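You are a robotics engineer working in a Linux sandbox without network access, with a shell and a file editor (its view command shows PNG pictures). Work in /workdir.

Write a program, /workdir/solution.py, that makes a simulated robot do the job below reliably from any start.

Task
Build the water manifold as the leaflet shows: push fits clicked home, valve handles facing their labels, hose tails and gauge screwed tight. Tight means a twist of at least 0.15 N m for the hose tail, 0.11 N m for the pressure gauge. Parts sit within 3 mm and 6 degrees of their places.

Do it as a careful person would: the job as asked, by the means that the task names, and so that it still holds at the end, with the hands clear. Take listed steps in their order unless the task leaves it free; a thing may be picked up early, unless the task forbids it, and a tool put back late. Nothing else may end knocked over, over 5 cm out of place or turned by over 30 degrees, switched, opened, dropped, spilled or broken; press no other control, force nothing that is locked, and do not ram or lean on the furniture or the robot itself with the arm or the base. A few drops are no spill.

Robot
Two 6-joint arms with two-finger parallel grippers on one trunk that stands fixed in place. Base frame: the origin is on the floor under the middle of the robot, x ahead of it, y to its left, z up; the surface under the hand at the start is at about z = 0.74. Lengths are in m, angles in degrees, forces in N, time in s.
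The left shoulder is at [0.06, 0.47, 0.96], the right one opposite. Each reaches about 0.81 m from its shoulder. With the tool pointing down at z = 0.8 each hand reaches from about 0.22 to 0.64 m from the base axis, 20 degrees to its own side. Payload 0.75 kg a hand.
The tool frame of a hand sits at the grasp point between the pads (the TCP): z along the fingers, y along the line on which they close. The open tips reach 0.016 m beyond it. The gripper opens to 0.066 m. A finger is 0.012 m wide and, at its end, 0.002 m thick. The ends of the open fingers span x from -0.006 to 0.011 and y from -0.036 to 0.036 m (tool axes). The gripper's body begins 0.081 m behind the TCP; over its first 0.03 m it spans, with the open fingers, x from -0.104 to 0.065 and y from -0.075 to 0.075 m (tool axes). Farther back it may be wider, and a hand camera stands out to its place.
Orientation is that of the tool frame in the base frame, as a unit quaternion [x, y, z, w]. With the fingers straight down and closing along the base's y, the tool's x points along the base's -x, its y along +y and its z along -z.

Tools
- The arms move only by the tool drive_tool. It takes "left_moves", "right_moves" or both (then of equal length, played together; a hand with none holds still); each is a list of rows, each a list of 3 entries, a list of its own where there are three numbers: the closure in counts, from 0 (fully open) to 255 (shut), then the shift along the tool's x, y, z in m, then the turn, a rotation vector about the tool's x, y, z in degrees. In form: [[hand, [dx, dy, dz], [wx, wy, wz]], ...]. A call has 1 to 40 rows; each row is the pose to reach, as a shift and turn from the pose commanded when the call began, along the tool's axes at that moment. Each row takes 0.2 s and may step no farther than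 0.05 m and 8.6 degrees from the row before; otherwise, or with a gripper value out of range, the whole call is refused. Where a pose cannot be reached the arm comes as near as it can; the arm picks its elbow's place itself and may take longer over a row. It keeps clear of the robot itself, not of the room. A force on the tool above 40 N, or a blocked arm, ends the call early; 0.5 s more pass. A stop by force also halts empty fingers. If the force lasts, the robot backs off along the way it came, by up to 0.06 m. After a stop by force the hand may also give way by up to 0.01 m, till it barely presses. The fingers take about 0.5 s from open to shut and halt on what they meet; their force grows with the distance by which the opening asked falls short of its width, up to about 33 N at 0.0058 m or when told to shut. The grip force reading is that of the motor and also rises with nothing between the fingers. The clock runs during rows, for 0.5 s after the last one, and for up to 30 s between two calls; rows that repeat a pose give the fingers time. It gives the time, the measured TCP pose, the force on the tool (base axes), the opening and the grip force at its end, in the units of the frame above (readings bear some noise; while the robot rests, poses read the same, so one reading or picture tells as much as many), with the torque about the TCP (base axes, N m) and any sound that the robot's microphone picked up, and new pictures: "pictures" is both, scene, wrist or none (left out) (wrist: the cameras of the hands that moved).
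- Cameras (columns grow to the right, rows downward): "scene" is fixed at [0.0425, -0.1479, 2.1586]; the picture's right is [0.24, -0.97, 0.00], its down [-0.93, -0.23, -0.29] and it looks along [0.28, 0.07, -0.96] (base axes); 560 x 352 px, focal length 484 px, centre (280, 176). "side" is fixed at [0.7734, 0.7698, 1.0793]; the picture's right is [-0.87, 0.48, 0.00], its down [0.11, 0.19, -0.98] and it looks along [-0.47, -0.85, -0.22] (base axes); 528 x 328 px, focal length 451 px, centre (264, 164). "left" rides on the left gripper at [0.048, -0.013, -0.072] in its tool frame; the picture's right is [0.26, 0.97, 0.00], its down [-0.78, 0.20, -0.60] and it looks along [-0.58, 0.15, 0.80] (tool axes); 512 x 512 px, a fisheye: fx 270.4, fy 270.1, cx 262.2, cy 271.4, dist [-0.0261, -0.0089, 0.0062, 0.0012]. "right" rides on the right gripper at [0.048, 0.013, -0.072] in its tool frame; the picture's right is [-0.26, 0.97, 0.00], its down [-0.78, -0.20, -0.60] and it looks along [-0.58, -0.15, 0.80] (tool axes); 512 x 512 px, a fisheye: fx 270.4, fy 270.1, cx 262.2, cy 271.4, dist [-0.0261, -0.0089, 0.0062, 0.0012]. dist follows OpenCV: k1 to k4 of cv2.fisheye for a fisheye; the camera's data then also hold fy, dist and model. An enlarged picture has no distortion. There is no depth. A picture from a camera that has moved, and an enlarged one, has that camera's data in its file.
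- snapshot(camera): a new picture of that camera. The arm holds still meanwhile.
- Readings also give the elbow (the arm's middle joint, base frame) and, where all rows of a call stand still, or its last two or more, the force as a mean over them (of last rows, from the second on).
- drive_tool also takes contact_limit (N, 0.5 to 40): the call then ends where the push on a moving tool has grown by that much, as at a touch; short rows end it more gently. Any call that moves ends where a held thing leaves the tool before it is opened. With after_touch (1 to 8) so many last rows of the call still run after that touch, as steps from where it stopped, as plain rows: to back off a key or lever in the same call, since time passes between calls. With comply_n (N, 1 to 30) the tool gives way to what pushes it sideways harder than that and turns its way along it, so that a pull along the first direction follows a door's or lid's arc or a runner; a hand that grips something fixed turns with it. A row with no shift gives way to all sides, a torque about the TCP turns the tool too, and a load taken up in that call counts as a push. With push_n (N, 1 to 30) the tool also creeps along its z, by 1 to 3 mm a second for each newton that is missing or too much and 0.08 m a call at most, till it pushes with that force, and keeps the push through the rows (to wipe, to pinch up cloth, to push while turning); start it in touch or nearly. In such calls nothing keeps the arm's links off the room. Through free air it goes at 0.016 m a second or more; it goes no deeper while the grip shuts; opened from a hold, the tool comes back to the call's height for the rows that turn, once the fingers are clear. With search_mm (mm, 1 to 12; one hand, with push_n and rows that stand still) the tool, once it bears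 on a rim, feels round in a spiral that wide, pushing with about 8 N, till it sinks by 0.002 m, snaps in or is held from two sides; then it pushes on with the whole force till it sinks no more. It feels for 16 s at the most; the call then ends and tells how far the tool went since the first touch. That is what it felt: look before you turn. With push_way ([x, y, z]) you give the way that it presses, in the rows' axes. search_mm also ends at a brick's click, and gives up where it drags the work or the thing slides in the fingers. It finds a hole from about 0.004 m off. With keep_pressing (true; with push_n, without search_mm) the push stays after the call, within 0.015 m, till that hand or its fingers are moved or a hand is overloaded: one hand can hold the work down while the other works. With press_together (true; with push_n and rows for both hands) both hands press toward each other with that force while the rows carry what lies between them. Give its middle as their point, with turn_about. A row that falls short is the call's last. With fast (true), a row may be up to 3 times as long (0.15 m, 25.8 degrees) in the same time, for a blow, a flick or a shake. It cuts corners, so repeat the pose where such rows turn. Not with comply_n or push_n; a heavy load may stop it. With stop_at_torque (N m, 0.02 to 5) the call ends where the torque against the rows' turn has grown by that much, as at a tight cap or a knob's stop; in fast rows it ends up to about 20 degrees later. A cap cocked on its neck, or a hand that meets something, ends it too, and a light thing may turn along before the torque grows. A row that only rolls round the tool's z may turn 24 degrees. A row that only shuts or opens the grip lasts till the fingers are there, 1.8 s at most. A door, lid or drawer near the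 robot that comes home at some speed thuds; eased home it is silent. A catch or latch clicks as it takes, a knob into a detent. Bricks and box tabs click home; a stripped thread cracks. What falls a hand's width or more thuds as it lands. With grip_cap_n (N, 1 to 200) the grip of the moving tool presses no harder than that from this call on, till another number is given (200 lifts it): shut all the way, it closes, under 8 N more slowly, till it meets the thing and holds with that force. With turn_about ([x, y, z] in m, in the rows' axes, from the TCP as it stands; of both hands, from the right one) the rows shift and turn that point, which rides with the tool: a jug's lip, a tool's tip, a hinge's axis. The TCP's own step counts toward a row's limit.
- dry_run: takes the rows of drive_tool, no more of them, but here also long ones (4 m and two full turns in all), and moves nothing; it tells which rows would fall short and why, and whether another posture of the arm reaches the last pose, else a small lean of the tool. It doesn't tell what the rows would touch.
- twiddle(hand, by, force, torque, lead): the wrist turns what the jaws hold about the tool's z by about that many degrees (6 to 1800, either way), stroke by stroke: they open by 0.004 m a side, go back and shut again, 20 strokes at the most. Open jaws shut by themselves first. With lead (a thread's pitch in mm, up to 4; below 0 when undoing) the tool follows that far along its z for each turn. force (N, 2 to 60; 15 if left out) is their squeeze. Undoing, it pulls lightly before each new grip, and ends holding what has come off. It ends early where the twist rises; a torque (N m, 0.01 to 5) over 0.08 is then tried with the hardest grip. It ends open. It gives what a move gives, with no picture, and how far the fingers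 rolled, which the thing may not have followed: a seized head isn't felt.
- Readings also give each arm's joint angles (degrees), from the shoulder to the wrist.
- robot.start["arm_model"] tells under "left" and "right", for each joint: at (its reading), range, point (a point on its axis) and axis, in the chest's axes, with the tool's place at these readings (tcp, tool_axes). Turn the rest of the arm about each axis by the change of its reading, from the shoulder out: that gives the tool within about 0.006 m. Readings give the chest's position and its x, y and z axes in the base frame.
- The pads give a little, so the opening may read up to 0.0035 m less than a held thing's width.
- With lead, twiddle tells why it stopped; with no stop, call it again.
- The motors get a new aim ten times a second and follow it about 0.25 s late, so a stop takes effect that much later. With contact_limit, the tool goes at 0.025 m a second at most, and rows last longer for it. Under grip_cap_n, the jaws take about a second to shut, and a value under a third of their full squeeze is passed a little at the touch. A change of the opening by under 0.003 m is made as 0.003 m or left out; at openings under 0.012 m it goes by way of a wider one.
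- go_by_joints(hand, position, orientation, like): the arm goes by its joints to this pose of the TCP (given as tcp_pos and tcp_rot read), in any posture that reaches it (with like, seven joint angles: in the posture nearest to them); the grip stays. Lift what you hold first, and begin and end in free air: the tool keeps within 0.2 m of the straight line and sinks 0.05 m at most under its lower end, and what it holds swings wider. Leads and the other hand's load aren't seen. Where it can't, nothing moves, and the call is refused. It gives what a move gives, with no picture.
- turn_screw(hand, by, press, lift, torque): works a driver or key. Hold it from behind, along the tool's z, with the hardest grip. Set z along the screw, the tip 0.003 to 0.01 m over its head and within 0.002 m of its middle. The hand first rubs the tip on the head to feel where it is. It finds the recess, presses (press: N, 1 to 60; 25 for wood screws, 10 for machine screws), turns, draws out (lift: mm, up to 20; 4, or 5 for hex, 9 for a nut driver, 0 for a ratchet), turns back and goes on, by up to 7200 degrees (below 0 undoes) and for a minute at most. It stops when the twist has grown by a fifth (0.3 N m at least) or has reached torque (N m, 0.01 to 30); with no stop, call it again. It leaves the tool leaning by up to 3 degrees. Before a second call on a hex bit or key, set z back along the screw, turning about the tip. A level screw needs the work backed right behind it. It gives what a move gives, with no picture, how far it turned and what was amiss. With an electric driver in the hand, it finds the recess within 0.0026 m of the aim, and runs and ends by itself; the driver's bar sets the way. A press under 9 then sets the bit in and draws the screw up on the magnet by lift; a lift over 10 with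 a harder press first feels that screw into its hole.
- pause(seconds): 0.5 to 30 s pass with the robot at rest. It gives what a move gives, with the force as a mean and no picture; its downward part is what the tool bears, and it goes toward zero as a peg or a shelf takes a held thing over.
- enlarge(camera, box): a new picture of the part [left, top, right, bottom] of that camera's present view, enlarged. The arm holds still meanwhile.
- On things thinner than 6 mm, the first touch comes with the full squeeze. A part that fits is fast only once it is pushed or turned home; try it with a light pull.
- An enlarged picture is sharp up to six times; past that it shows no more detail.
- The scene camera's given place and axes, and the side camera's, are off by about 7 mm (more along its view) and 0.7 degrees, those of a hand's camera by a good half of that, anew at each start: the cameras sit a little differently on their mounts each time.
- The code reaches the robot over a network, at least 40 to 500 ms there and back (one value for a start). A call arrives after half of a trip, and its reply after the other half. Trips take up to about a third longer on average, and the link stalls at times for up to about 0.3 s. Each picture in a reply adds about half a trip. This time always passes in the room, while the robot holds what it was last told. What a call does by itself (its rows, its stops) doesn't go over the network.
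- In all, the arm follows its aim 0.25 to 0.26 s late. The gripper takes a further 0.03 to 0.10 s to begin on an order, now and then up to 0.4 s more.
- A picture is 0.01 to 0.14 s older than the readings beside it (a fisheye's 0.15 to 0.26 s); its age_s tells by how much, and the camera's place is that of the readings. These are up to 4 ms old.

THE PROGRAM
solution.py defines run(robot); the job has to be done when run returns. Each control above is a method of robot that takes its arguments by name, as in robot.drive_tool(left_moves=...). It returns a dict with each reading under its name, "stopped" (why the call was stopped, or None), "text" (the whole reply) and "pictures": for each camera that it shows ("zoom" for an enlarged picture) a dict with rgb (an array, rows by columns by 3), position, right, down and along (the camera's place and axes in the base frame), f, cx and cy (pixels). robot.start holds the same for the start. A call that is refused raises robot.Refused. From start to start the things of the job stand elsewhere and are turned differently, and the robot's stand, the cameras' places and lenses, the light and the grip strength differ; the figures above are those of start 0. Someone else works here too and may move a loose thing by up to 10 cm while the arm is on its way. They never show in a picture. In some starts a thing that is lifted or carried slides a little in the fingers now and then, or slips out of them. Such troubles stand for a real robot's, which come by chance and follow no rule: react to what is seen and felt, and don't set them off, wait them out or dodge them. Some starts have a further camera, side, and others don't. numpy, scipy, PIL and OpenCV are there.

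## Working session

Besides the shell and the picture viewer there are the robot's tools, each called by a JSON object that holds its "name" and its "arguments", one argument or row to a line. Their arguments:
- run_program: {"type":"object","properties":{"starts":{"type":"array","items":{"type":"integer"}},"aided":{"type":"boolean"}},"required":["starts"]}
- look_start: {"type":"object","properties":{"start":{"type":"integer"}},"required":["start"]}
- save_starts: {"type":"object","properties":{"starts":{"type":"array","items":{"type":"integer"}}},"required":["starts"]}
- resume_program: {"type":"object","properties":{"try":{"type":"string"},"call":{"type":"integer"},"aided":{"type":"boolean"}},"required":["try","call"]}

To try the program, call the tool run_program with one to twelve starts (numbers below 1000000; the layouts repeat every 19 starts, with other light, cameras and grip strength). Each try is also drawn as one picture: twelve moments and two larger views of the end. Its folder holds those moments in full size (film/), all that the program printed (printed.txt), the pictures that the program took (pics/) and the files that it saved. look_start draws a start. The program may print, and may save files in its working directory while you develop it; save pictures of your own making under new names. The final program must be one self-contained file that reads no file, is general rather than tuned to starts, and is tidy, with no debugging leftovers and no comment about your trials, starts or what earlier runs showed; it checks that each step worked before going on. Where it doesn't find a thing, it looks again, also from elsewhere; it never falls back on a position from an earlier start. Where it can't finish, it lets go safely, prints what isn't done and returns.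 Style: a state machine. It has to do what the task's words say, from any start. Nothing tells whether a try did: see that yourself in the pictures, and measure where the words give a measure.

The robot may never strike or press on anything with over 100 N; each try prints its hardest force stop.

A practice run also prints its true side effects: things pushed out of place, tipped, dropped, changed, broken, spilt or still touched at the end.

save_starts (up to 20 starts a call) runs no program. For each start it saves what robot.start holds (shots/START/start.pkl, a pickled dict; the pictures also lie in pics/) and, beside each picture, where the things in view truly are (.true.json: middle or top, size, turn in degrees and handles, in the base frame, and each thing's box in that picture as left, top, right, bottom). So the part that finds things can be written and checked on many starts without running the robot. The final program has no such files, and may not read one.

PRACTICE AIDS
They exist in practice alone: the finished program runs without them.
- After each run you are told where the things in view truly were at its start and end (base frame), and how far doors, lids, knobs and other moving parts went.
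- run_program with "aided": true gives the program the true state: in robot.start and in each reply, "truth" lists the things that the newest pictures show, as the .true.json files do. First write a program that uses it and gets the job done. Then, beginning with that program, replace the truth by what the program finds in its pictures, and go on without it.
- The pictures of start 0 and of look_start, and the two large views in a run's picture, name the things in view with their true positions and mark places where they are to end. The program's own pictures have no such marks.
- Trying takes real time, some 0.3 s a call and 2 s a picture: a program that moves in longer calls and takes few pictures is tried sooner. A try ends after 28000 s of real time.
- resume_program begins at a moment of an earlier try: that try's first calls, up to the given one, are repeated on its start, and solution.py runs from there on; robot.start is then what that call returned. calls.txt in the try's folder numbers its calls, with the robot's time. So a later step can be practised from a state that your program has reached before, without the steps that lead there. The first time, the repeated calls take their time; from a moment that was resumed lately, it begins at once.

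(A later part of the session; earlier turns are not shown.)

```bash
        k, a = self.fisheye, np.minimum(angle, 1.3) ** 2
        return 1 + a * (k[0] + a * (k[1] + a * (k[2] + a * k[3])))

    def project(self, points):
        if self.fisheye is None:
            return self.centre + self.focal * points[..., :2] / np.maximum(points[..., 2:], 1e-4)
        r = np.maximum(np.hypot(points[..., :1], points[..., 1:2]), 1e-12)
        angle = np.arctan2(r, points[..., 2:])
        return self.centre + self.focal * points[..., :2] * (angle * self.bend(angle) / r)

    def rays(self, uv):
        xy = (uv - self.centre) / self.focal
        if self.fisheye is None:
            return unit(np.concatenate([xy, np.ones_like(xy[..., :1])], -1))
        angle = r = np.maximum(np.hypot(xy[..., :1], xy[..., 1:]), 1e-12)
        for _ in range(4):
            angle = r / self.bend(angle)
        return np.concatenate([xy / r * np.sin(angle), np.cos(angle)], -1)

    def smooth(self, sigma):
        """The colours and the features of the picture, blurred."""
        if sigma not in self.blurred:
            if sigma > 1.2:
                rgb, look = self.smooth(1.2)
                self.blurred[sigma] = rgb, cv2.GaussianBlur(look, (0, 0), sigma)
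            else:
                rgb = cv2.GaussianBlur(self.rgb.astype(np.float32), (0, 0), sigma)
                self.blurred[sigma] = rgb, features(rgb)
        return self.blurred[sigma]

    def shows(self, uv, margin=4):
        u, v = uv[..., 0], uv[..., 1]
        ok = (u > margin) & (v > margin) & (u < self.size[0] - margin) & (v < self.size[1] - margin)
        if self.fisheye is not None:
            ok &= np.hypot(u - self.centre[0], v - self.centre[1]) < 1.06 * self.f - margin
        return ok


class Edges:
    """The edges of a body that a view should show, with the contrast expected across each."""

    def __init__(self, view, solids, T, others, pitch=5.0, most=1000):
        eye = inv(T)[:3, 3]
        lines = [s.outline(eye, pitch * max(norm(s.centre - eye) - 0.4 * s.size, 0.08) / view.f)
                 for s in solids]
        points, tangent = (np.vstack(column) for column in zip(*lines))
        seen = apply(T, points)
        uv, far = view.project(seen), norm(seen, axis=1)
        bodies = [(solids, T)] + list(others)
        i = np.flatnonzero(view.shows(uv) & (seen[:, 2] > 0.01))
        i = i[np.linspace(0, len(i) - 1, min(len(i), 4 * most)).astype(int)]
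        i = i[cast(bodies, seen[i] / far[i, None])[0] > far[i] - 0.6 * MM]
        i = i[np.linspace(0, len(i) - 1, min(len(i), 2 * most)).astype(int)]
        along = view.project(apply(T, points[i] + 1e-4 * tangent[i])) - uv[i]
        across = unit(along[:, ::-1] * [1, -1] + 1e-12)
        beside = cast(bodies, view.rays(np.vstack([uv[i] + 1.5 * across, uv[i] - 1.5 * across])))
        (da, db), (ma, mb), (na, nb) = (np.split(column, 2) for column in beside)
        da, db = np.minimum(da, 9), np.minimum(db, 9)
        keep = (ma != mb) | (np.abs(da - db) > 0.004 + 0.02 * far[i]) | ((na * nb).sum(1) < 0.75)
        keep &= np.abs(np.minimum(da, db) - far[i]) < 0.005 + 8 * far[i] / view.f
        keep &= norm(along, axis=1) > 0.25e-4 * view.f / far[i]
        if np.all(solids[0].mat == MAT['finger']):
            keep &= (points[i, 2] > -0.03) & (np.minimum(ma, mb) == MAT['unknown'])
            ma, mb = (np.where(m == MAT['unknown'], MAT['white'], m) for m in (ma, mb))
        else:
            keep &= (ma != MAT['finger']) & (mb != MAT['finger'])
        self.view, self.points, self.across = view, points[i][keep], across[keep]
        contrast = LOOKS[ma[keep]] - LOOKS[mb[keep]]
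        self.strength = norm(contrast, axis=1)
        self.signed = (np.minimum(ma, mb)[keep] > 0) & (self.strength > 0.07)
        self.way = unit(contrast + 1e-9)

    def place(self, T):
        """The edges' pixels, and how these move with a small motion of the body."""
        steps = np.vstack([np.zeros(3), 1e-5 * np.eye(3)])
        uv = self.view.project(apply(T, self.points[:, None] + steps))
        moves = np.swapaxes(uv[:, 1:] - uv[:, :1], 1, 2) / 1e-5
        return uv[:, 0], np.concatenate([moves, np.cross(self.points[:, None], moves)], 2)

    def match(self, contrast):
        """How well measured contrasts (edges by trials by features) suit the expected ones, 0 to 1."""
        size = np.sqrt(np.einsum('ijk,ijk->ij', contrast, contrast)) + 1e-6
        part = (contrast @ self.way[:, :, None].astype(np.float32))[..., 0]
        signed = np.maximum(part, 0) * (0.3 + 0.7 * (part / size) ** 2)
        scale = np.clip(0.35 * self.strength, 0.04, 0.3)[:, None].astype(np.float32)
        return np.where(self.signed[:, None], signed / (signed + scale), 0.6 * size / (size + 0.1))

    def candidates(self, T, reach):
        """Up to three edges of the picture across each model edge: offsets in pixels and their worth."""
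        uv = self.view.project(apply(T, self.points))
        s = np.arange(-reach - 2, reach + 2.01, 0.5)
        line = uv[:, None] + s[:, None] * self.across[:, None]
        aside = self.across[:, None, ::-1] * [1.3, -1.3]
        colours, looks = (sum(lookup(image, line + k * aside) for k in (-1, 0, 1)) / 3
                          for image in self.view.smooth(0.8))
        worth = self.match(looks[:, 6:] - looks[:, :-6])[:, 1:-1]
        slope = norm(colours[:, 2:] - colours[:, :-2], axis=2)[:, 2:-2]
        before, here, after = slope[:, :-2], slope[:, 1:-1], slope[:, 2:]
        worth = worth * ((here >= before) & (here > after)) * here / (here + 1.5)
        offset = s[4:-4] + 0.25 * (after - before) / np.maximum(2 * here - before - after, 1e-6)
        best = np.argsort(-worth, axis=1)[:, :3]
        return uv, np.take_along_axis(offset, best, 1), np.take_along_axis(worth, best, 1)


class Fit:
    """A body's pose in the camera's frame, its covariance, and the share of its edges that were found."""

    def __init__(self, T, cov, share, count):
        self.T, self.cov, self.share, self.count = T, cov, share, count


def search(views, solids, T, cov, others=(), rounds=6, trials=300):
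    """Coarse alignment: draws poses from the prior and narrows in on those that suit the pictures."""
    random = np.random.default_rng(1)
    sets = [e for e in (Edges(v, solids, T, others, 8, 130) for v in views) if len(e.points) > 4]
    if not sets:
        return T
    placed = [e.place(T) for e in sets]
    prior = np.linalg.inv(cov)
    mean, wide = np.zeros(6), cov
    for k in range(rounds):
        d = mean + random.standard_normal((trials * (3 if k == 0 else 1), 6)) @ np.linalg.cholesky(wide).T
        d[0] = mean
        score, total = 0, 0
        for e, (uv, J) in zip(sets, placed):
            blur = np.sqrt(((J @ wide) * J).sum() / len(J) / 2)
            sigma = min((1.2, 2.0, 3.0, 4.5), key=lambda s: abs(s - 0.3 * blur))
            look, across = e.view.smooth(sigma)[1], (1.4 * sigma * e.across[:, None]).astype(np.float32)
            at = (uv[:, None] + (J @ d.T).transpose(0, 2, 1)).astype(np.float32)
            contrast = lookup(look, at + across) - lookup(look, at - across)
            score = score + (e.match(contrast) * e.view.shows(at)).sum(0)
            total += len(uv)
        score = score / total - 0.002 * ((d @ prior) * d).sum(1)
        elite = d[np.argsort(-score)[:trials // 15]]
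        mean = elite[:6].mean(0)
        wide = 0.7 * np.cov(elite.T) + 0.15 * wide
    return T @ twist(elite[0])


def refine(views, solids, T, cov, others=(), start=None, reaches=(7, 3), pitch=5.0):
    """Fine alignment on the pictures' edges, with the prior (T, cov)."""
    prior, now = np.linalg.inv(cov), T if start is None else start
    info, found, count = prior, 0, 0
    for reach in reaches:
        sets = [e for e in (Edges(v, solids, now, others, pitch) for v in views) if len(e.points) > 4]
        if not sets:
            break
        seen = [e.candidates(now, reach) for e in sets]
        for sigma in np.geomspace(0.6 * reach, max(0.7, 0.15 * reach), 5):
            info, pull, found, count = prior.copy(), -prior @ untwist(inv(T) @ now), 0, 0
            for e, (origin, offset, worth) in zip(sets, seen):
                uv, J = e.place(now)
                miss = offset - ((uv - origin) * e.across).sum(1)[:, None]
                weight = worth * np.exp(-0.25 * (miss / sigma) ** 2)
                i = np.arange(len(uv)), weight.argmax(1)
                miss, weight, J = miss[i], weight[i], np.einsum('ni,nik->nk', e.across, J)
                info += J.T @ (J * weight[:, None]) * 0.3
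                pull += J.T @ (weight * miss) * 0.3
                votes = np.where(e.signed, 1, 0.4)
                found += np.minimum(weight / np.where(e.signed, 0.3, 0.15), 1) @ votes
                count += votes.sum()
            now = now @ twist(np.linalg.solve(info, pull))
    return Fit(now, np.linalg.inv(info), found / max(count, 1), count)


def align(views, solids, T, cov, others=()):
    return refine(views, solids, T, cov, others, search(views, solids, T, cov, others))


E
cat > 30_models.py <<'E'
# ------------------------------------------------------------------- the board and the parts
BOARD_TOP, STRIP_TOP, PLATE_TOP, PIPE_AXIS, SOCKET_TOP = 12, 24, 26, 47.5, 80     # mm
SOCKET_X, SOCKET_Y = 12, (127.5, 42.5, -42.5, -127.5)
STRIPS = ((15, 250, 95, ((-70, 13.5), (0, 13.5), (70, 13.5))),      # x, y, half length, holes
          (15, -250, 95, ((-70, 8.5), (0, 8.5), (70, 8.5))),
          (-15, -320, 65, ((-40, 13.5), (40, 7))))
PIPE_FRAME = shift(SOCKET_X * MM, 0, PIPE_AXIS * MM) @ rx(-90)


def sleeve(z0, z1, r, material, frame, edge=0):
    corners = ((z0, 0), (z0, r - edge), (z0 + edge, r), (z1 - edge, r), (z1, r - edge), (z1, 0))
    return Revolved([c + (material,) for c in dict.fromkeys(corners)], frame)


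def socket_solid(y):
    return Revolved([(PIPE_AXIS + 8, 16.6, 'pvc'), (SOCKET_TOP, 16.6, 'pvc'), (SOCKET_TOP, 12.7, 'pvc'),
                     (SOCKET_TOP - 17, 12.7, 'bore'), (SOCKET_TOP - 17, 0, 'bore')],
                    shift(SOCKET_X * MM, y * MM))


def board_solids():
    solids = [cuboid((-55, 55), (-190, 190), (BOARD_TOP, PLATE_TOP), 'wood'),
              cuboid((-185, 145), (-400, 400), (0, BOARD_TOP), 'board'),
              Revolved([(-167.5, 15.2, 'pvc'), (166, 15.2, 'pvc')], PIPE_FRAME),
              sleeve(166, 186, 18.6, 'blue', PIPE_FRAME, 1.5), sleeve(-185.5, -167.5, 18.6, 'pvc', PIPE_FRAME, 1.5),
              sleeve(78, 92, 16.4, 'steel', PIPE_FRAME), sleeve(-92, -78, 16.4, 'steel', PIPE_FRAME)]
    for y, label in zip(SOCKET_Y, ('red', 'blue', 'yellow', 'white')):
        solids += [cuboid((-48, -28), (y - 35, y + 35), (PLATE_TOP, PLATE_TOP + 0.2), label),
                   sleeve(y - 28.2, y + 28.2, 16.7, 'pvc', PIPE_FRAME), socket_solid(y)]
    for x, y, half, holes in STRIPS:
        solids.append(cuboid((x - half, x + half), (y - 20, y + 20), (BOARD_TOP, STRIP_TOP), 'wood'))
        solids += [Revolved([(STRIP_TOP + 0.05, r, 'hole'), (STRIP_TOP + 0.05, 0, 'hole')],
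                            shift((x + along) * MM, y * MM)) for along, r in holes]
    return solids


BOARD = board_solids()
TABLE = [cuboid((-225, 580), (-620, 615), (-30, 0), 'table')]
SUPPORTS = [box((-225, 580), (-620, 615), (-60, 0)), box((-185, 145), (-400, 400), (-60, BOARD_TOP)),
            box((-55, 55), (-190, 190), (0, PLATE_TOP))]
SUPPORTS += [box((x - half, x + half), (y - 20, y + 20), (0, STRIP_TOP)) for x, y, half, _ in STRIPS]
SUPPORTS += [box((x * 25, x * 67), (y * 160, y * 202), (0, 21)) for x in (-1, 1) for y in (-1, 1)]
FIXTURES = SUPPORTS + [drum(-186, 186, 18).moved(PIPE_FRAME), box((-600, 900), (640, 900), (-60, 900))]
FIXTURES += [drum(PIPE_AXIS, SOCKET_TOP, 16.6).moved(shift(SOCKET_X * MM, y * MM)) for y in SOCKET_Y]


class Kind:
    """A kind of part. Its frame has z along its axis, pointing up once it is fitted, and its origin
    at its lower end. Sizes are given in mm.

    hull: (z0, z1, r) of the drums that contain it. stations: (z, r, cost) of the places to grip it.
    lying: (tilt, roll) of the ways it rests on its side. seat: how deep it goes into or over the
    part below it. squeeze: the force to hold it with.
    """

    def __init__(self, name, family, solids, hull, stations, lying, seat, squeeze=200, handle=None):
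        self.name, self.family, self.solids, self.squeeze = name, family, solids, squeeze
        self.length, self.seat = hull[-1][1] * MM, seat * MM
        self.radius = max(r for _, _, r in hull) * MM
        self.stations = np.array(stations) * [MM, MM, 1]
        self.blocks = [drum(*d) for d in hull] + ([box(*handle)] if handle else [])
        self.is_round = handle is None
        self.middle = np.array([0, 0, self.length / 2])
        ring = rad(np.arange(0, 360, 30))
        rims = [(r * np.cos(a), r * np.sin(a), z) for *ends, r in hull for z in ends for a in ring]
        self.corners = np.array(rims + (list(itertools.product(*handle)) if handle else [])) * MM
        self.upright = self.resting(shift())
        self.upside_down = self.resting(ry(180))
        self.lying = [self.resting(ry(tilt) @ rz(roll)) for tilt, roll in lying]

    def resting(self, T):
        """The part, turned by T, on the plane z = 0 with its middle over the origin."""
        x, y, _ = apply(T, self.middle)
        return shift(-x, -y, -apply(T, self.corners)[:, 2].min()) @ T


def riser_kind(colour, n):
    profile = [(15, 0, 'bore'), (15, 10, 'bore'), (0, 10, 'bore'), (0, 11.5, 'pvc'), (1, 12.5, 'pvc'),
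               (n - 33, 12.5, 'pvc'), (n - 21, 12.5, colour), (n - 1, 12.5, 'pvc'), (n, 11.5, 'pvc'),
               (n, 10, 'pvc'), (n - 15, 10, 'bore'), (n - 15, 0, 'bore')]
    stations = [(z, 12.5, abs(z - 0.5 * n - 8) / 60) for z in np.arange(n - 11, 10, -11)]
    return Kind(colour + ' riser', 'riser', [Revolved(profile)], [(0, n, 12.5)], stations, [(90, 0)], 18)


def valve_kind(colour):
    profile = [(17, 0, 'bore'), (17, 12.7, 'bore'), (0, 12.7, 'bore'), (0, 15.3, 'pvc'), (1, 16.3, 'pvc'),
               (18, 16.3, 'pvc'), (18, 17.5, 'bore'), (22, 19.5, 'pvc'), (44, 19.5, 'pvc'), (51, 14.5, 'pvc'),
               (51, 13, 'pvc'), (63, 13, 'pvc'), (63, 9, 'pvc'), (48, 9, 'bore'), (48, 0, 'bore')]
    handle = (-35.5, -28), (-5, 5), (13, 54)
    solids = [Revolved(profile), cuboid(*handle, colour),
              Revolved([(18, 7, colour), (28, 7, colour)], shift(z=33 * MM) @ ry(-90))]
    return Kind(colour + ' valve', 'valve', solids, [(0, 19, 16.5), (19, 46, 19.5), (46, 51, 17), (51, 63, 13.3)],
                [(33, 19.5, 0), (9, 16.5, 0.8)], [(90, 116), (90, -116)], 18,
                handle=((-35.5, -18), (-6, 6), (13, 54)))


RISERS = [riser_kind('red', 55), riser_kind('blue', 72), riser_kind('yellow', 90)]
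VALVES = [valve_kind(colour) for colour in ('red', 'blue', 'yellow')]
ADAPTOR = Kind('gauge adaptor', 'adaptor', [Revolved(
    [(0, 0, 'blue'), (0, 11.5, 'blue'), (1, 12.5, 'blue'), (18, 12.5, 'blue'), (18, 17, 'blue'), (43, 17, 'blue'),
     (44, 16, 'blue'), (44, 10, 'blue'), (44, 6.3, 'brass'), (32, 6.3, 'black'), (32, 0, 'black')])],
    [(0, 18, 12.5), (18, 44, 17)], [(33, 17, 0), (27, 17, 0.1), (9, 12.5, 1)], [(90, 0)], 18)
WASHER = Kind('strainer washer', 'washer', [Revolved(
    [(0, 0, 'steel'), (0, 6.5, 'steel'), (11, 7.5, 'steel'), (11, 12, 'black'), (17.3, 12, 'black'),
     (18, 11.3, 'black'), (18, 7, 'black'), (13, 7, 'black'), (13, 0, 'white')])],
    [(0, 11, 7.5), (11, 18, 12)], [(14.5, 12, 0)], [(70, 0)], 11, squeeze=6)
TAIL = Kind('hose tail', 'tail', [Revolved(
    [(15, 0, 'black'), (15, 13.5, 'black'), (0, 13.5, 'black'), (0, 15.5, 'grey'), (2, 17.3, 'grey'),
     (18, 17.3, 'grey'), (20, 15, 'grey'), (20, 6.8, 'grey'), (43, 6.8, 'grey'), (47, 6, 'grey'),
     (47, 4.5, 'grey'), (35, 4.5, 'black'), (35, 0, 'black')])],
    [(0, 20, 17.8), (20, 47, 7)], [(11, 17.5, 0), (33, 7, 0.8)], [(111, 0)], 10)
GAUGE = Kind('pressure gauge', 'gauge', [Revolved(
    [(0, 0, 'brass'), (0, 6.5, 'brass'), (11, 6.5, 'brass'), (11, 8.5, 'brass'), (16, 8.5, 'brass'),
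     (16, 21, 'black'), (35, 21, 'black'), (36, 20, 'black'), (36, 19, 'black'), (36, 0, 'white')])],
    [(0, 11, 6.5), (11, 16, 9), (16, 36, 21)], [(27, 21, 0)], [(90, 0)], 10)
KINDS = RISERS + [ADAPTOR] + VALVES + [WASHER, TAIL, GAUGE]


# ---------------------------------------------------------------------------------- the hand
WIDEST = 0.066
FINGER = ((15, (-1.1, 9), 0, 1), (-35, (-18.6, 19), 4.7, 18.2),      # z, x range, inner face, thickness
          (-50, (-24, 29), 6.1, 24), (-81, (-24, 29), 6.1, 24))


def finger_solids(opening, sections=FINGER, grow=1.0):
    y = opening / MM / 2
    return [Convex([(x + np.sign(x - 4) * grow, side * (y + face), z + grow) for z, xs, inner, thick in sections
                    for x in xs for face in (inner - grow, inner + thick + grow)], 'finger') for side in (-1, 1)]


def hand_spheres():
    """Groups of spheres (x, y, z, r, jaw) that cover the hand; those with a jaw ride with that finger."""
    def row(a, b, n):
        return list(np.linspace(a, b, n))
    groups = []
    for s in (-1, 1):
        groups.append([p for x0, x1 in ((-2, -7), (3.5, 3), (9, 12)) for p in
                       row((x0, s, 15, 1.2, s), (x1, 5 * s, -4, 4.5, s), 5)])
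        groups.append([p for x0, x1 in ((-7, -17), (3, 2), (11, 21)) for p in
                       row((x0, 7 * s, -11, 6, s), (x1, 16 * s, -45, 11, s), 4)]
                      + [(x, 17 * s, -66, 14, s) for x in (-11, 13)])
        groups.append([(x, s * y, -94, 17, 0) for x in (-15, 12) for y in (11, 36, 61)])
    groups.append([(54, y, -76, 12, 0) for y in (-13, 13)] + [(36, 0, -84, 12, 0)])
    groups.append([(x, y, z, 16, 0) for x, z in ((-100, -111), (-75, -122)) for y in (-11, 11)]
                  + [(-45, 0, -128, 18, 0)])
    groups.append([(-5, 0, -122, 28, 0), (0, 0, -160, 42, 0), (0, 0, -200, 42, 0)])
    return [np.array(group, float) * [MM, MM, MM, MM, 1] for group in groups]


HAND = hand_spheres()


E
cat > 40_arm.py <<'E'
# ---------------------------------------------------------------------------------- the arms
SHOULDER = dict(left=(0.06, 0.47, 0.96), right=(0.06, -0.47, 0.96))
UPPER_ARM, FOREARM, HAND_LENGTH = (0.06, 0.0, 0.3), 0.3, 0.1997
LOWEST = np.array([-40, -60, 30, -170, -100, -170])      # joint angles that the program keeps within
HIGHEST = np.array([88, 66, 165, 170, 120, 170])
LEAST_PITCH = 9                                          # the wrist is singular at zero
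COMPLIANCE = np.array([0.13, 0.13, 0.11, 0.65, 0.35, 0.65])      # degrees per N m


def joint_frames(side, q):
    """The frames of the six joints and of the tool, in the base frame."""
    s = -1 if side == 'left' else 1
    q = np.moveaxis(np.asarray(q, float), -1, 0)
    links = (shift(*SHOULDER[side]) @ rz(s * q[0]), ry(q[1]), shift(*UPPER_ARM) @ ry(q[2] - 90),
             shift(FOREARM) @ rx(s * q[3]), ry(q[4]), rx(s * q[5]), shift(HAND_LENGTH) @ ry(90))
    return list(itertools.accumulate(links, np.matmul))


def forward(side, q):
    return joint_frames(side, q)[-1]


def inverse(side, T, flipped=False):
    """The joint angles for tool poses (NaN where out of reach); flipped bends the wrist the other way."""
    s = -1 if side == 'left' else 1
    wrist = T[..., :3, 3] - HAND_LENGTH * T[..., :3, 2] - SHOULDER[side]
    azimuth, out, far = heading(wrist), np.hypot(wrist[..., 0], wrist[..., 1]), norm(wrist, axis=-1)
    upper, offset = norm(UPPER_ARM), deg(np.arctan2(UPPER_ARM[0], UPPER_ARM[2]))
    with np.errstate(invalid='ignore'):
        rise = np.arccos((upper ** 2 + far ** 2 - FOREARM ** 2) / (2 * upper * far))
        bend = np.arccos((far ** 2 - upper ** 2 - FOREARM ** 2) / (2 * upper * FOREARM))
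    shoulder, elbow = deg(np.arctan2(out, wrist[..., 2]) - rise) - offset, deg(bend) + offset
    M = ry(90 - shoulder - elbow) @ rz(-azimuth) @ T @ ry(-90)
    way = np.where(flipped, -1, 1)
    return np.stack([s * azimuth, shoulder, elbow, s * deg(np.arctan2(way * M[..., 1, 0], -way * M[..., 2, 0])),
                     way * deg(np.arccos(np.clip(M[..., 0, 0], -1, 1))),
                     s * deg(np.arctan2(way * M[..., 0, 1], way * M[..., 0, 2]))], -1)


def jacobian(side, q, point=None):
    """How a point of the hand (the TCP if none) moves and turns with each joint, per radian."""
    s = -1 if side == 'left' else 1
    frames = np.array(joint_frames(side, q))
    axes = frames[np.arange(6), :3, [2, 1, 1, 0, 1, 0]] * np.array([s, 1, 1, s, 1, s])[:, None]
    point = frames[6, :3, 3] if point is None else point
    return np.hstack([np.cross(axes, point - frames[:6, :3, 3]), axes]).T


def gravity_torques(side, q):
    frames = joint_frames(side, q)
    shoulder, elbow, wrist = (frames[k][:3, 3] for k in (0, 2, 3))
    masses = ((0.8, (shoulder + elbow) / 2, 2), (0.75, (elbow + wrist) / 2, 3),
              (1.0, wrist + 0.08 * frames[6][:3, 2], 6))
    return sum(-9.81 * kg * jacobian(side, q, at)[2] * (np.arange(6) < joints) for kg, at, joints in masses)


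class Trouble(Exception):
    """A step did not go as planned; the state machine recovers from it."""


class Arm:
    """One arm: its calibration against the board, and moves that make up for sag and friction."""

    def __init__(self, robot, side, board):
        self.robot, self.side = robot, side
        self.board = board                  # the board's pose, as this arm finds it
        self.offsets = np.zeros(6)          # true joint angles less the readings
        self.cov = np.diag(np.r_[rad([1.5, 1.5, 1.5, 2.5, 2.5, 4]), 0.012, 0.012, 0.003, rad([0.1, 0.1, 0.8])] ** 2)
        self.mount = None                   # the tool's pose in the hand camera's frame
        self.aim = None                     # the commanded pose, where it is known
        self.way, self.bias = np.zeros(6), np.zeros(6)
        self.closure, self.squeeze = 0, 200
        self.take(robot.start)
        self.command = self.q

    def take(self, reply):
        """Notes the readings of a reply. The tool's pose reads finer than the joints, so both are used."""
        side = self.side
        q = np.delete(np.array(reply[side + '_joint angles'], float), 2)
        T = forward(side, q)
        turned = Rotation.from_quat(reply[side + '_tcp_rot']) * Rotation.from_matrix(T[:3, :3].T)
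        weight = 1 / np.array([1e-4] * 3 + [6e-4] * 3)
        A = jacobian(side, q) * weight[:, None]
        miss = np.r_[reply[side + '_tcp_pos'] - T[:3, 3], turned.as_rotvec()] * weight
        self.q = q + deg(np.linalg.solve(A.T @ A + np.eye(6) / rad(0.035) ** 2, A.T @ miss))
        self.opening = reply[side + '_opening']
        back = self.board[:3, :3].T
        self.force = back @ reply.get(side + '_mean force', reply[side + '_ft_force'])
        self.torque = back @ reply[side + '_ft_torque']
        self.reply = reply
        return reply

    def tool(self, q=None):
        """The tool's true pose on the board."""
        return inv(self.board) @ forward(self.side, (self.q if q is None else q) + self.offsets)

    def camera(self):
        return self.tool() @ inv(self.mount)

    def joints(self, T, flipped=None):
        """The joint readings at which the tool truly has the poses T."""
        return inverse(self.side, self.board @ T, self.q[4] < 0 if flipped is None else flipped) - self.offsets

    def sight(self):
        """How the board would seem to move with each error of the calibration."""
        J = jacobian(self.side, self.q + self.offsets, np.zeros(3))
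        return np.hstack([-adjoint(inv(self.board)) @ J, np.eye(6)])

    def slack(self):
        """What the calibration cannot explain, as a motion of the board."""
        return spread(0.5, 0.25, self.tool() @ shift(z=-0.1))

    def board_doubt(self):
        H = self.sight()
        return H @ self.cov @ H.T + self.slack()

    def calibrate(self, fit):
        """Learns from a fit of the board in this arm's camera."""
        H = self.sight()
        gain = self.cov @ H.T @ np.linalg.inv(self.board_doubt() + fit.cov)
        step = gain @ untwist(self.camera() @ fit.T)
        self.offsets = self.offsets + deg(step[:6])
        self.board = self.board @ twist(step[6:])
        self.cov = self.cov - gain @ H @ self.cov

    def lead(self, q, way, wrench=None):
        """How far the command must run ahead of joints that move that way, with that wrench on the work."""
        torque = gravity_torques(self.side, q)
        if wrench is not None:
            R = self.board[:3, :3]
            torque = torque - jacobian(self.side, q).T @ np.r_[R @ wrench[:3], R @ wrench[3:]]
        friction = np.array([0.17, 0.2, 0.41, 0.24, 0.22, 0.24]) + [0, 0.075, 0, 0, 0, 0] * np.abs(torque)
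        return self.bias + [0, -0.15, 0, 0, -0.07, 0] - COMPLIANCE * torque + way * friction

    def go(self, q):
        """Goes by the joints, in free air."""
        self.way = np.clip(self.way + (q - self.q) / 0.05, -1, 1)
        self.bias *= 0.5
        command = q + self.lead(q, self.way)
        aim = forward(self.side, command)
        try:
            reply = self.robot.go_by_joints(
                hand=self.side, position=aim[:3, 3].tolist(), like=np.insert(command, 2, 0).tolist(),
                orientation=Rotation.from_matrix(aim[:3, :3]).as_quat().tolist())
        except self.robot.Refused as refusal:
            raise Trouble(f'the {self.side} arm refused a move: {refusal}')
        self.take(reply)
        self.command, self.aim = command, aim
        if reply['stopped'] or np.abs(self.q - q).max() > 5:
            self.aim = None
            raise Trouble(f'the {self.side} arm did not get where it was sent: {reply["stopped"]}')

    def send(self, commands, closures=None, **options):
        """Plays joint commands as rows of drive_tool."""
        if self.aim is None:
            self.command, self.aim = self.q, forward(self.side, self.q)
        poses = forward(self.side, commands)
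        steps = [untwist(inv(self.aim) @ T) for T in poses]
        rows = [[int(round(c)), d[:3].tolist(), deg(d[3:]).tolist()]
                for c, d in zip(closures or [self.closure] * len(steps), steps)]
        options.setdefault('pictures', 'none')
        try:
            reply = self.robot.drive_tool(**{self.side + '_moves': rows}, grip_cap_n=self.squeeze, **options)
        except self.robot.Refused as refusal:
            raise Trouble(f'the {self.side} arm refused a move: {refusal}')
        self.take(reply)
        self.command, self.aim = commands[-1], None if reply['stopped'] else poses[-1]
        return reply

    def follow(self, path, hold=0, wrench=None, joints=6, **options):
        """Follows joint angles, one row each; only so many joints from the shoulder get a new command."""
        if not np.isfinite(path).all():
            raise Trouble(f'the {self.side} arm cannot reach there')
        commands, before, start = [], self.q, self.q
        for q in path:
            self.way = np.clip(self.way + (q - before) / 0.04, -1, 1)
            commands.append(np.where(np.arange(6) < joints, q + self.lead(q, self.way, wrench), self.command))
            before = q
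        reply = self.send(commands + commands[-1:] * hold, **options)
        if wrench is None and not reply['stopped']:
            asked = (np.abs(self.way) > 0.9) & (np.abs(path[-1] - start) > 0.04) & (np.arange(6) < joints)
            gain = np.array([0.6, 0.6, 0.6, 0.15, 0.5, 0.15])
            self.bias += asked * gain * np.clip(path[-1] - self.q, -0.4, 0.4)
        return reply

    def line(self, goal, pace=0.02, **options):
        """Moves the tool straight to a pose, by the pace in each row."""
        start = self.tool()
        d = untwist(inv(start) @ goal)
        n = int(max(1, np.ceil(norm(d[:3]) / pace), np.ceil(deg(norm(d[3:])) / 5)))
        return self.follow(self.joints(np.array([start @ twist(d * k / n) for k in range(1, n + 1)])), **options)

    def settle(self, point, goal, within=0.6 * MM, tries=4):
        """Brings a point of the hand (tool frame) to the goal, with the large joints alone."""
        for _ in range(tries):
            here = apply(self.tool(), point)
            if norm((goal - here) * [1, 1, 0.6]) < within:
                break
            J = jacobian(self.side, self.q + self.offsets, apply(self.board, here))[:3, :3]
            step = deg(np.linalg.solve(J, self.board[:3, :3] @ (goal - here)))
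            self.follow([self.q + np.r_[step, 0, 0, 0]], joints=3)
        return goal - apply(self.tool(), point)

    def grip(self, opening, squeeze=None, hold=0, **options):
        """Moves the fingers only."""
        self.closure = int(np.clip(255 * (1 - opening / WIDEST), 0, 255))
        self.squeeze = squeeze or self.squeeze
        return self.send([self.command] * (1 + hold), **options)


E
cat > /workdir/build.py <<'E'
"""build.py [extra.py ...]: joins src/*.py into dev/sol.py; with extras (or 'final') also into solution.py"""
import glob,sys
s=''.join(open(f).read() for f in sorted(glob.glob('/workdir/src/[0-9]*.py')))
open('/workdir/dev/sol.py','w').write(s)
if sys.argv[1:]:
    open('/workdir/solution.py','w').write(s.rstrip()+'\n'+''.join('\n\n'+open(f).read() for f in sys.argv[1:] if f!='final'))
E
cd /workdir; python build.py; cd dev; python - <<'E'
import sol,base,numpy as np
from sol import *
q=np.array([40,20,80,-30,40,50.])
for h in('left','right'):
    print(np.abs(forward(h,q)-base.fk6(h,q)).max(),inverse(h,forward(h,q)),inverse(h,forward(h,q),True),np.abs(jacobian(h,q)-base.jac(h,q)).max(),gravity_torques(h,q))
print(np.abs(tool_turn(20,40,30)[:3,:3]-base.tool_R(20,40,30)).max())
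E
```

```text
1.3877787807814457e-17 [ 40.  20.  80. -30.  40.  50.] [  40.   20.   80.  150.  -40. -130.] 2.7755575615628914e-17 [0.00000000e+00 7.85463034e+00 4.50134336e+00 2.48397920e-01
 4.25138954e-01 3.40352746e-17]
1.3877787807814457e-17 [ 40.  20.  80. -30.  40.  50.] [  40.   20.   80.  150.  -40. -130.] 2.7755575615628914e-17 [0.00000000e+00 7.85463034e+00 4.50134336e+00 2.48397920e-01
 4.25138954e-01 3.40352746e-17]
2.220446049250313e-16
```

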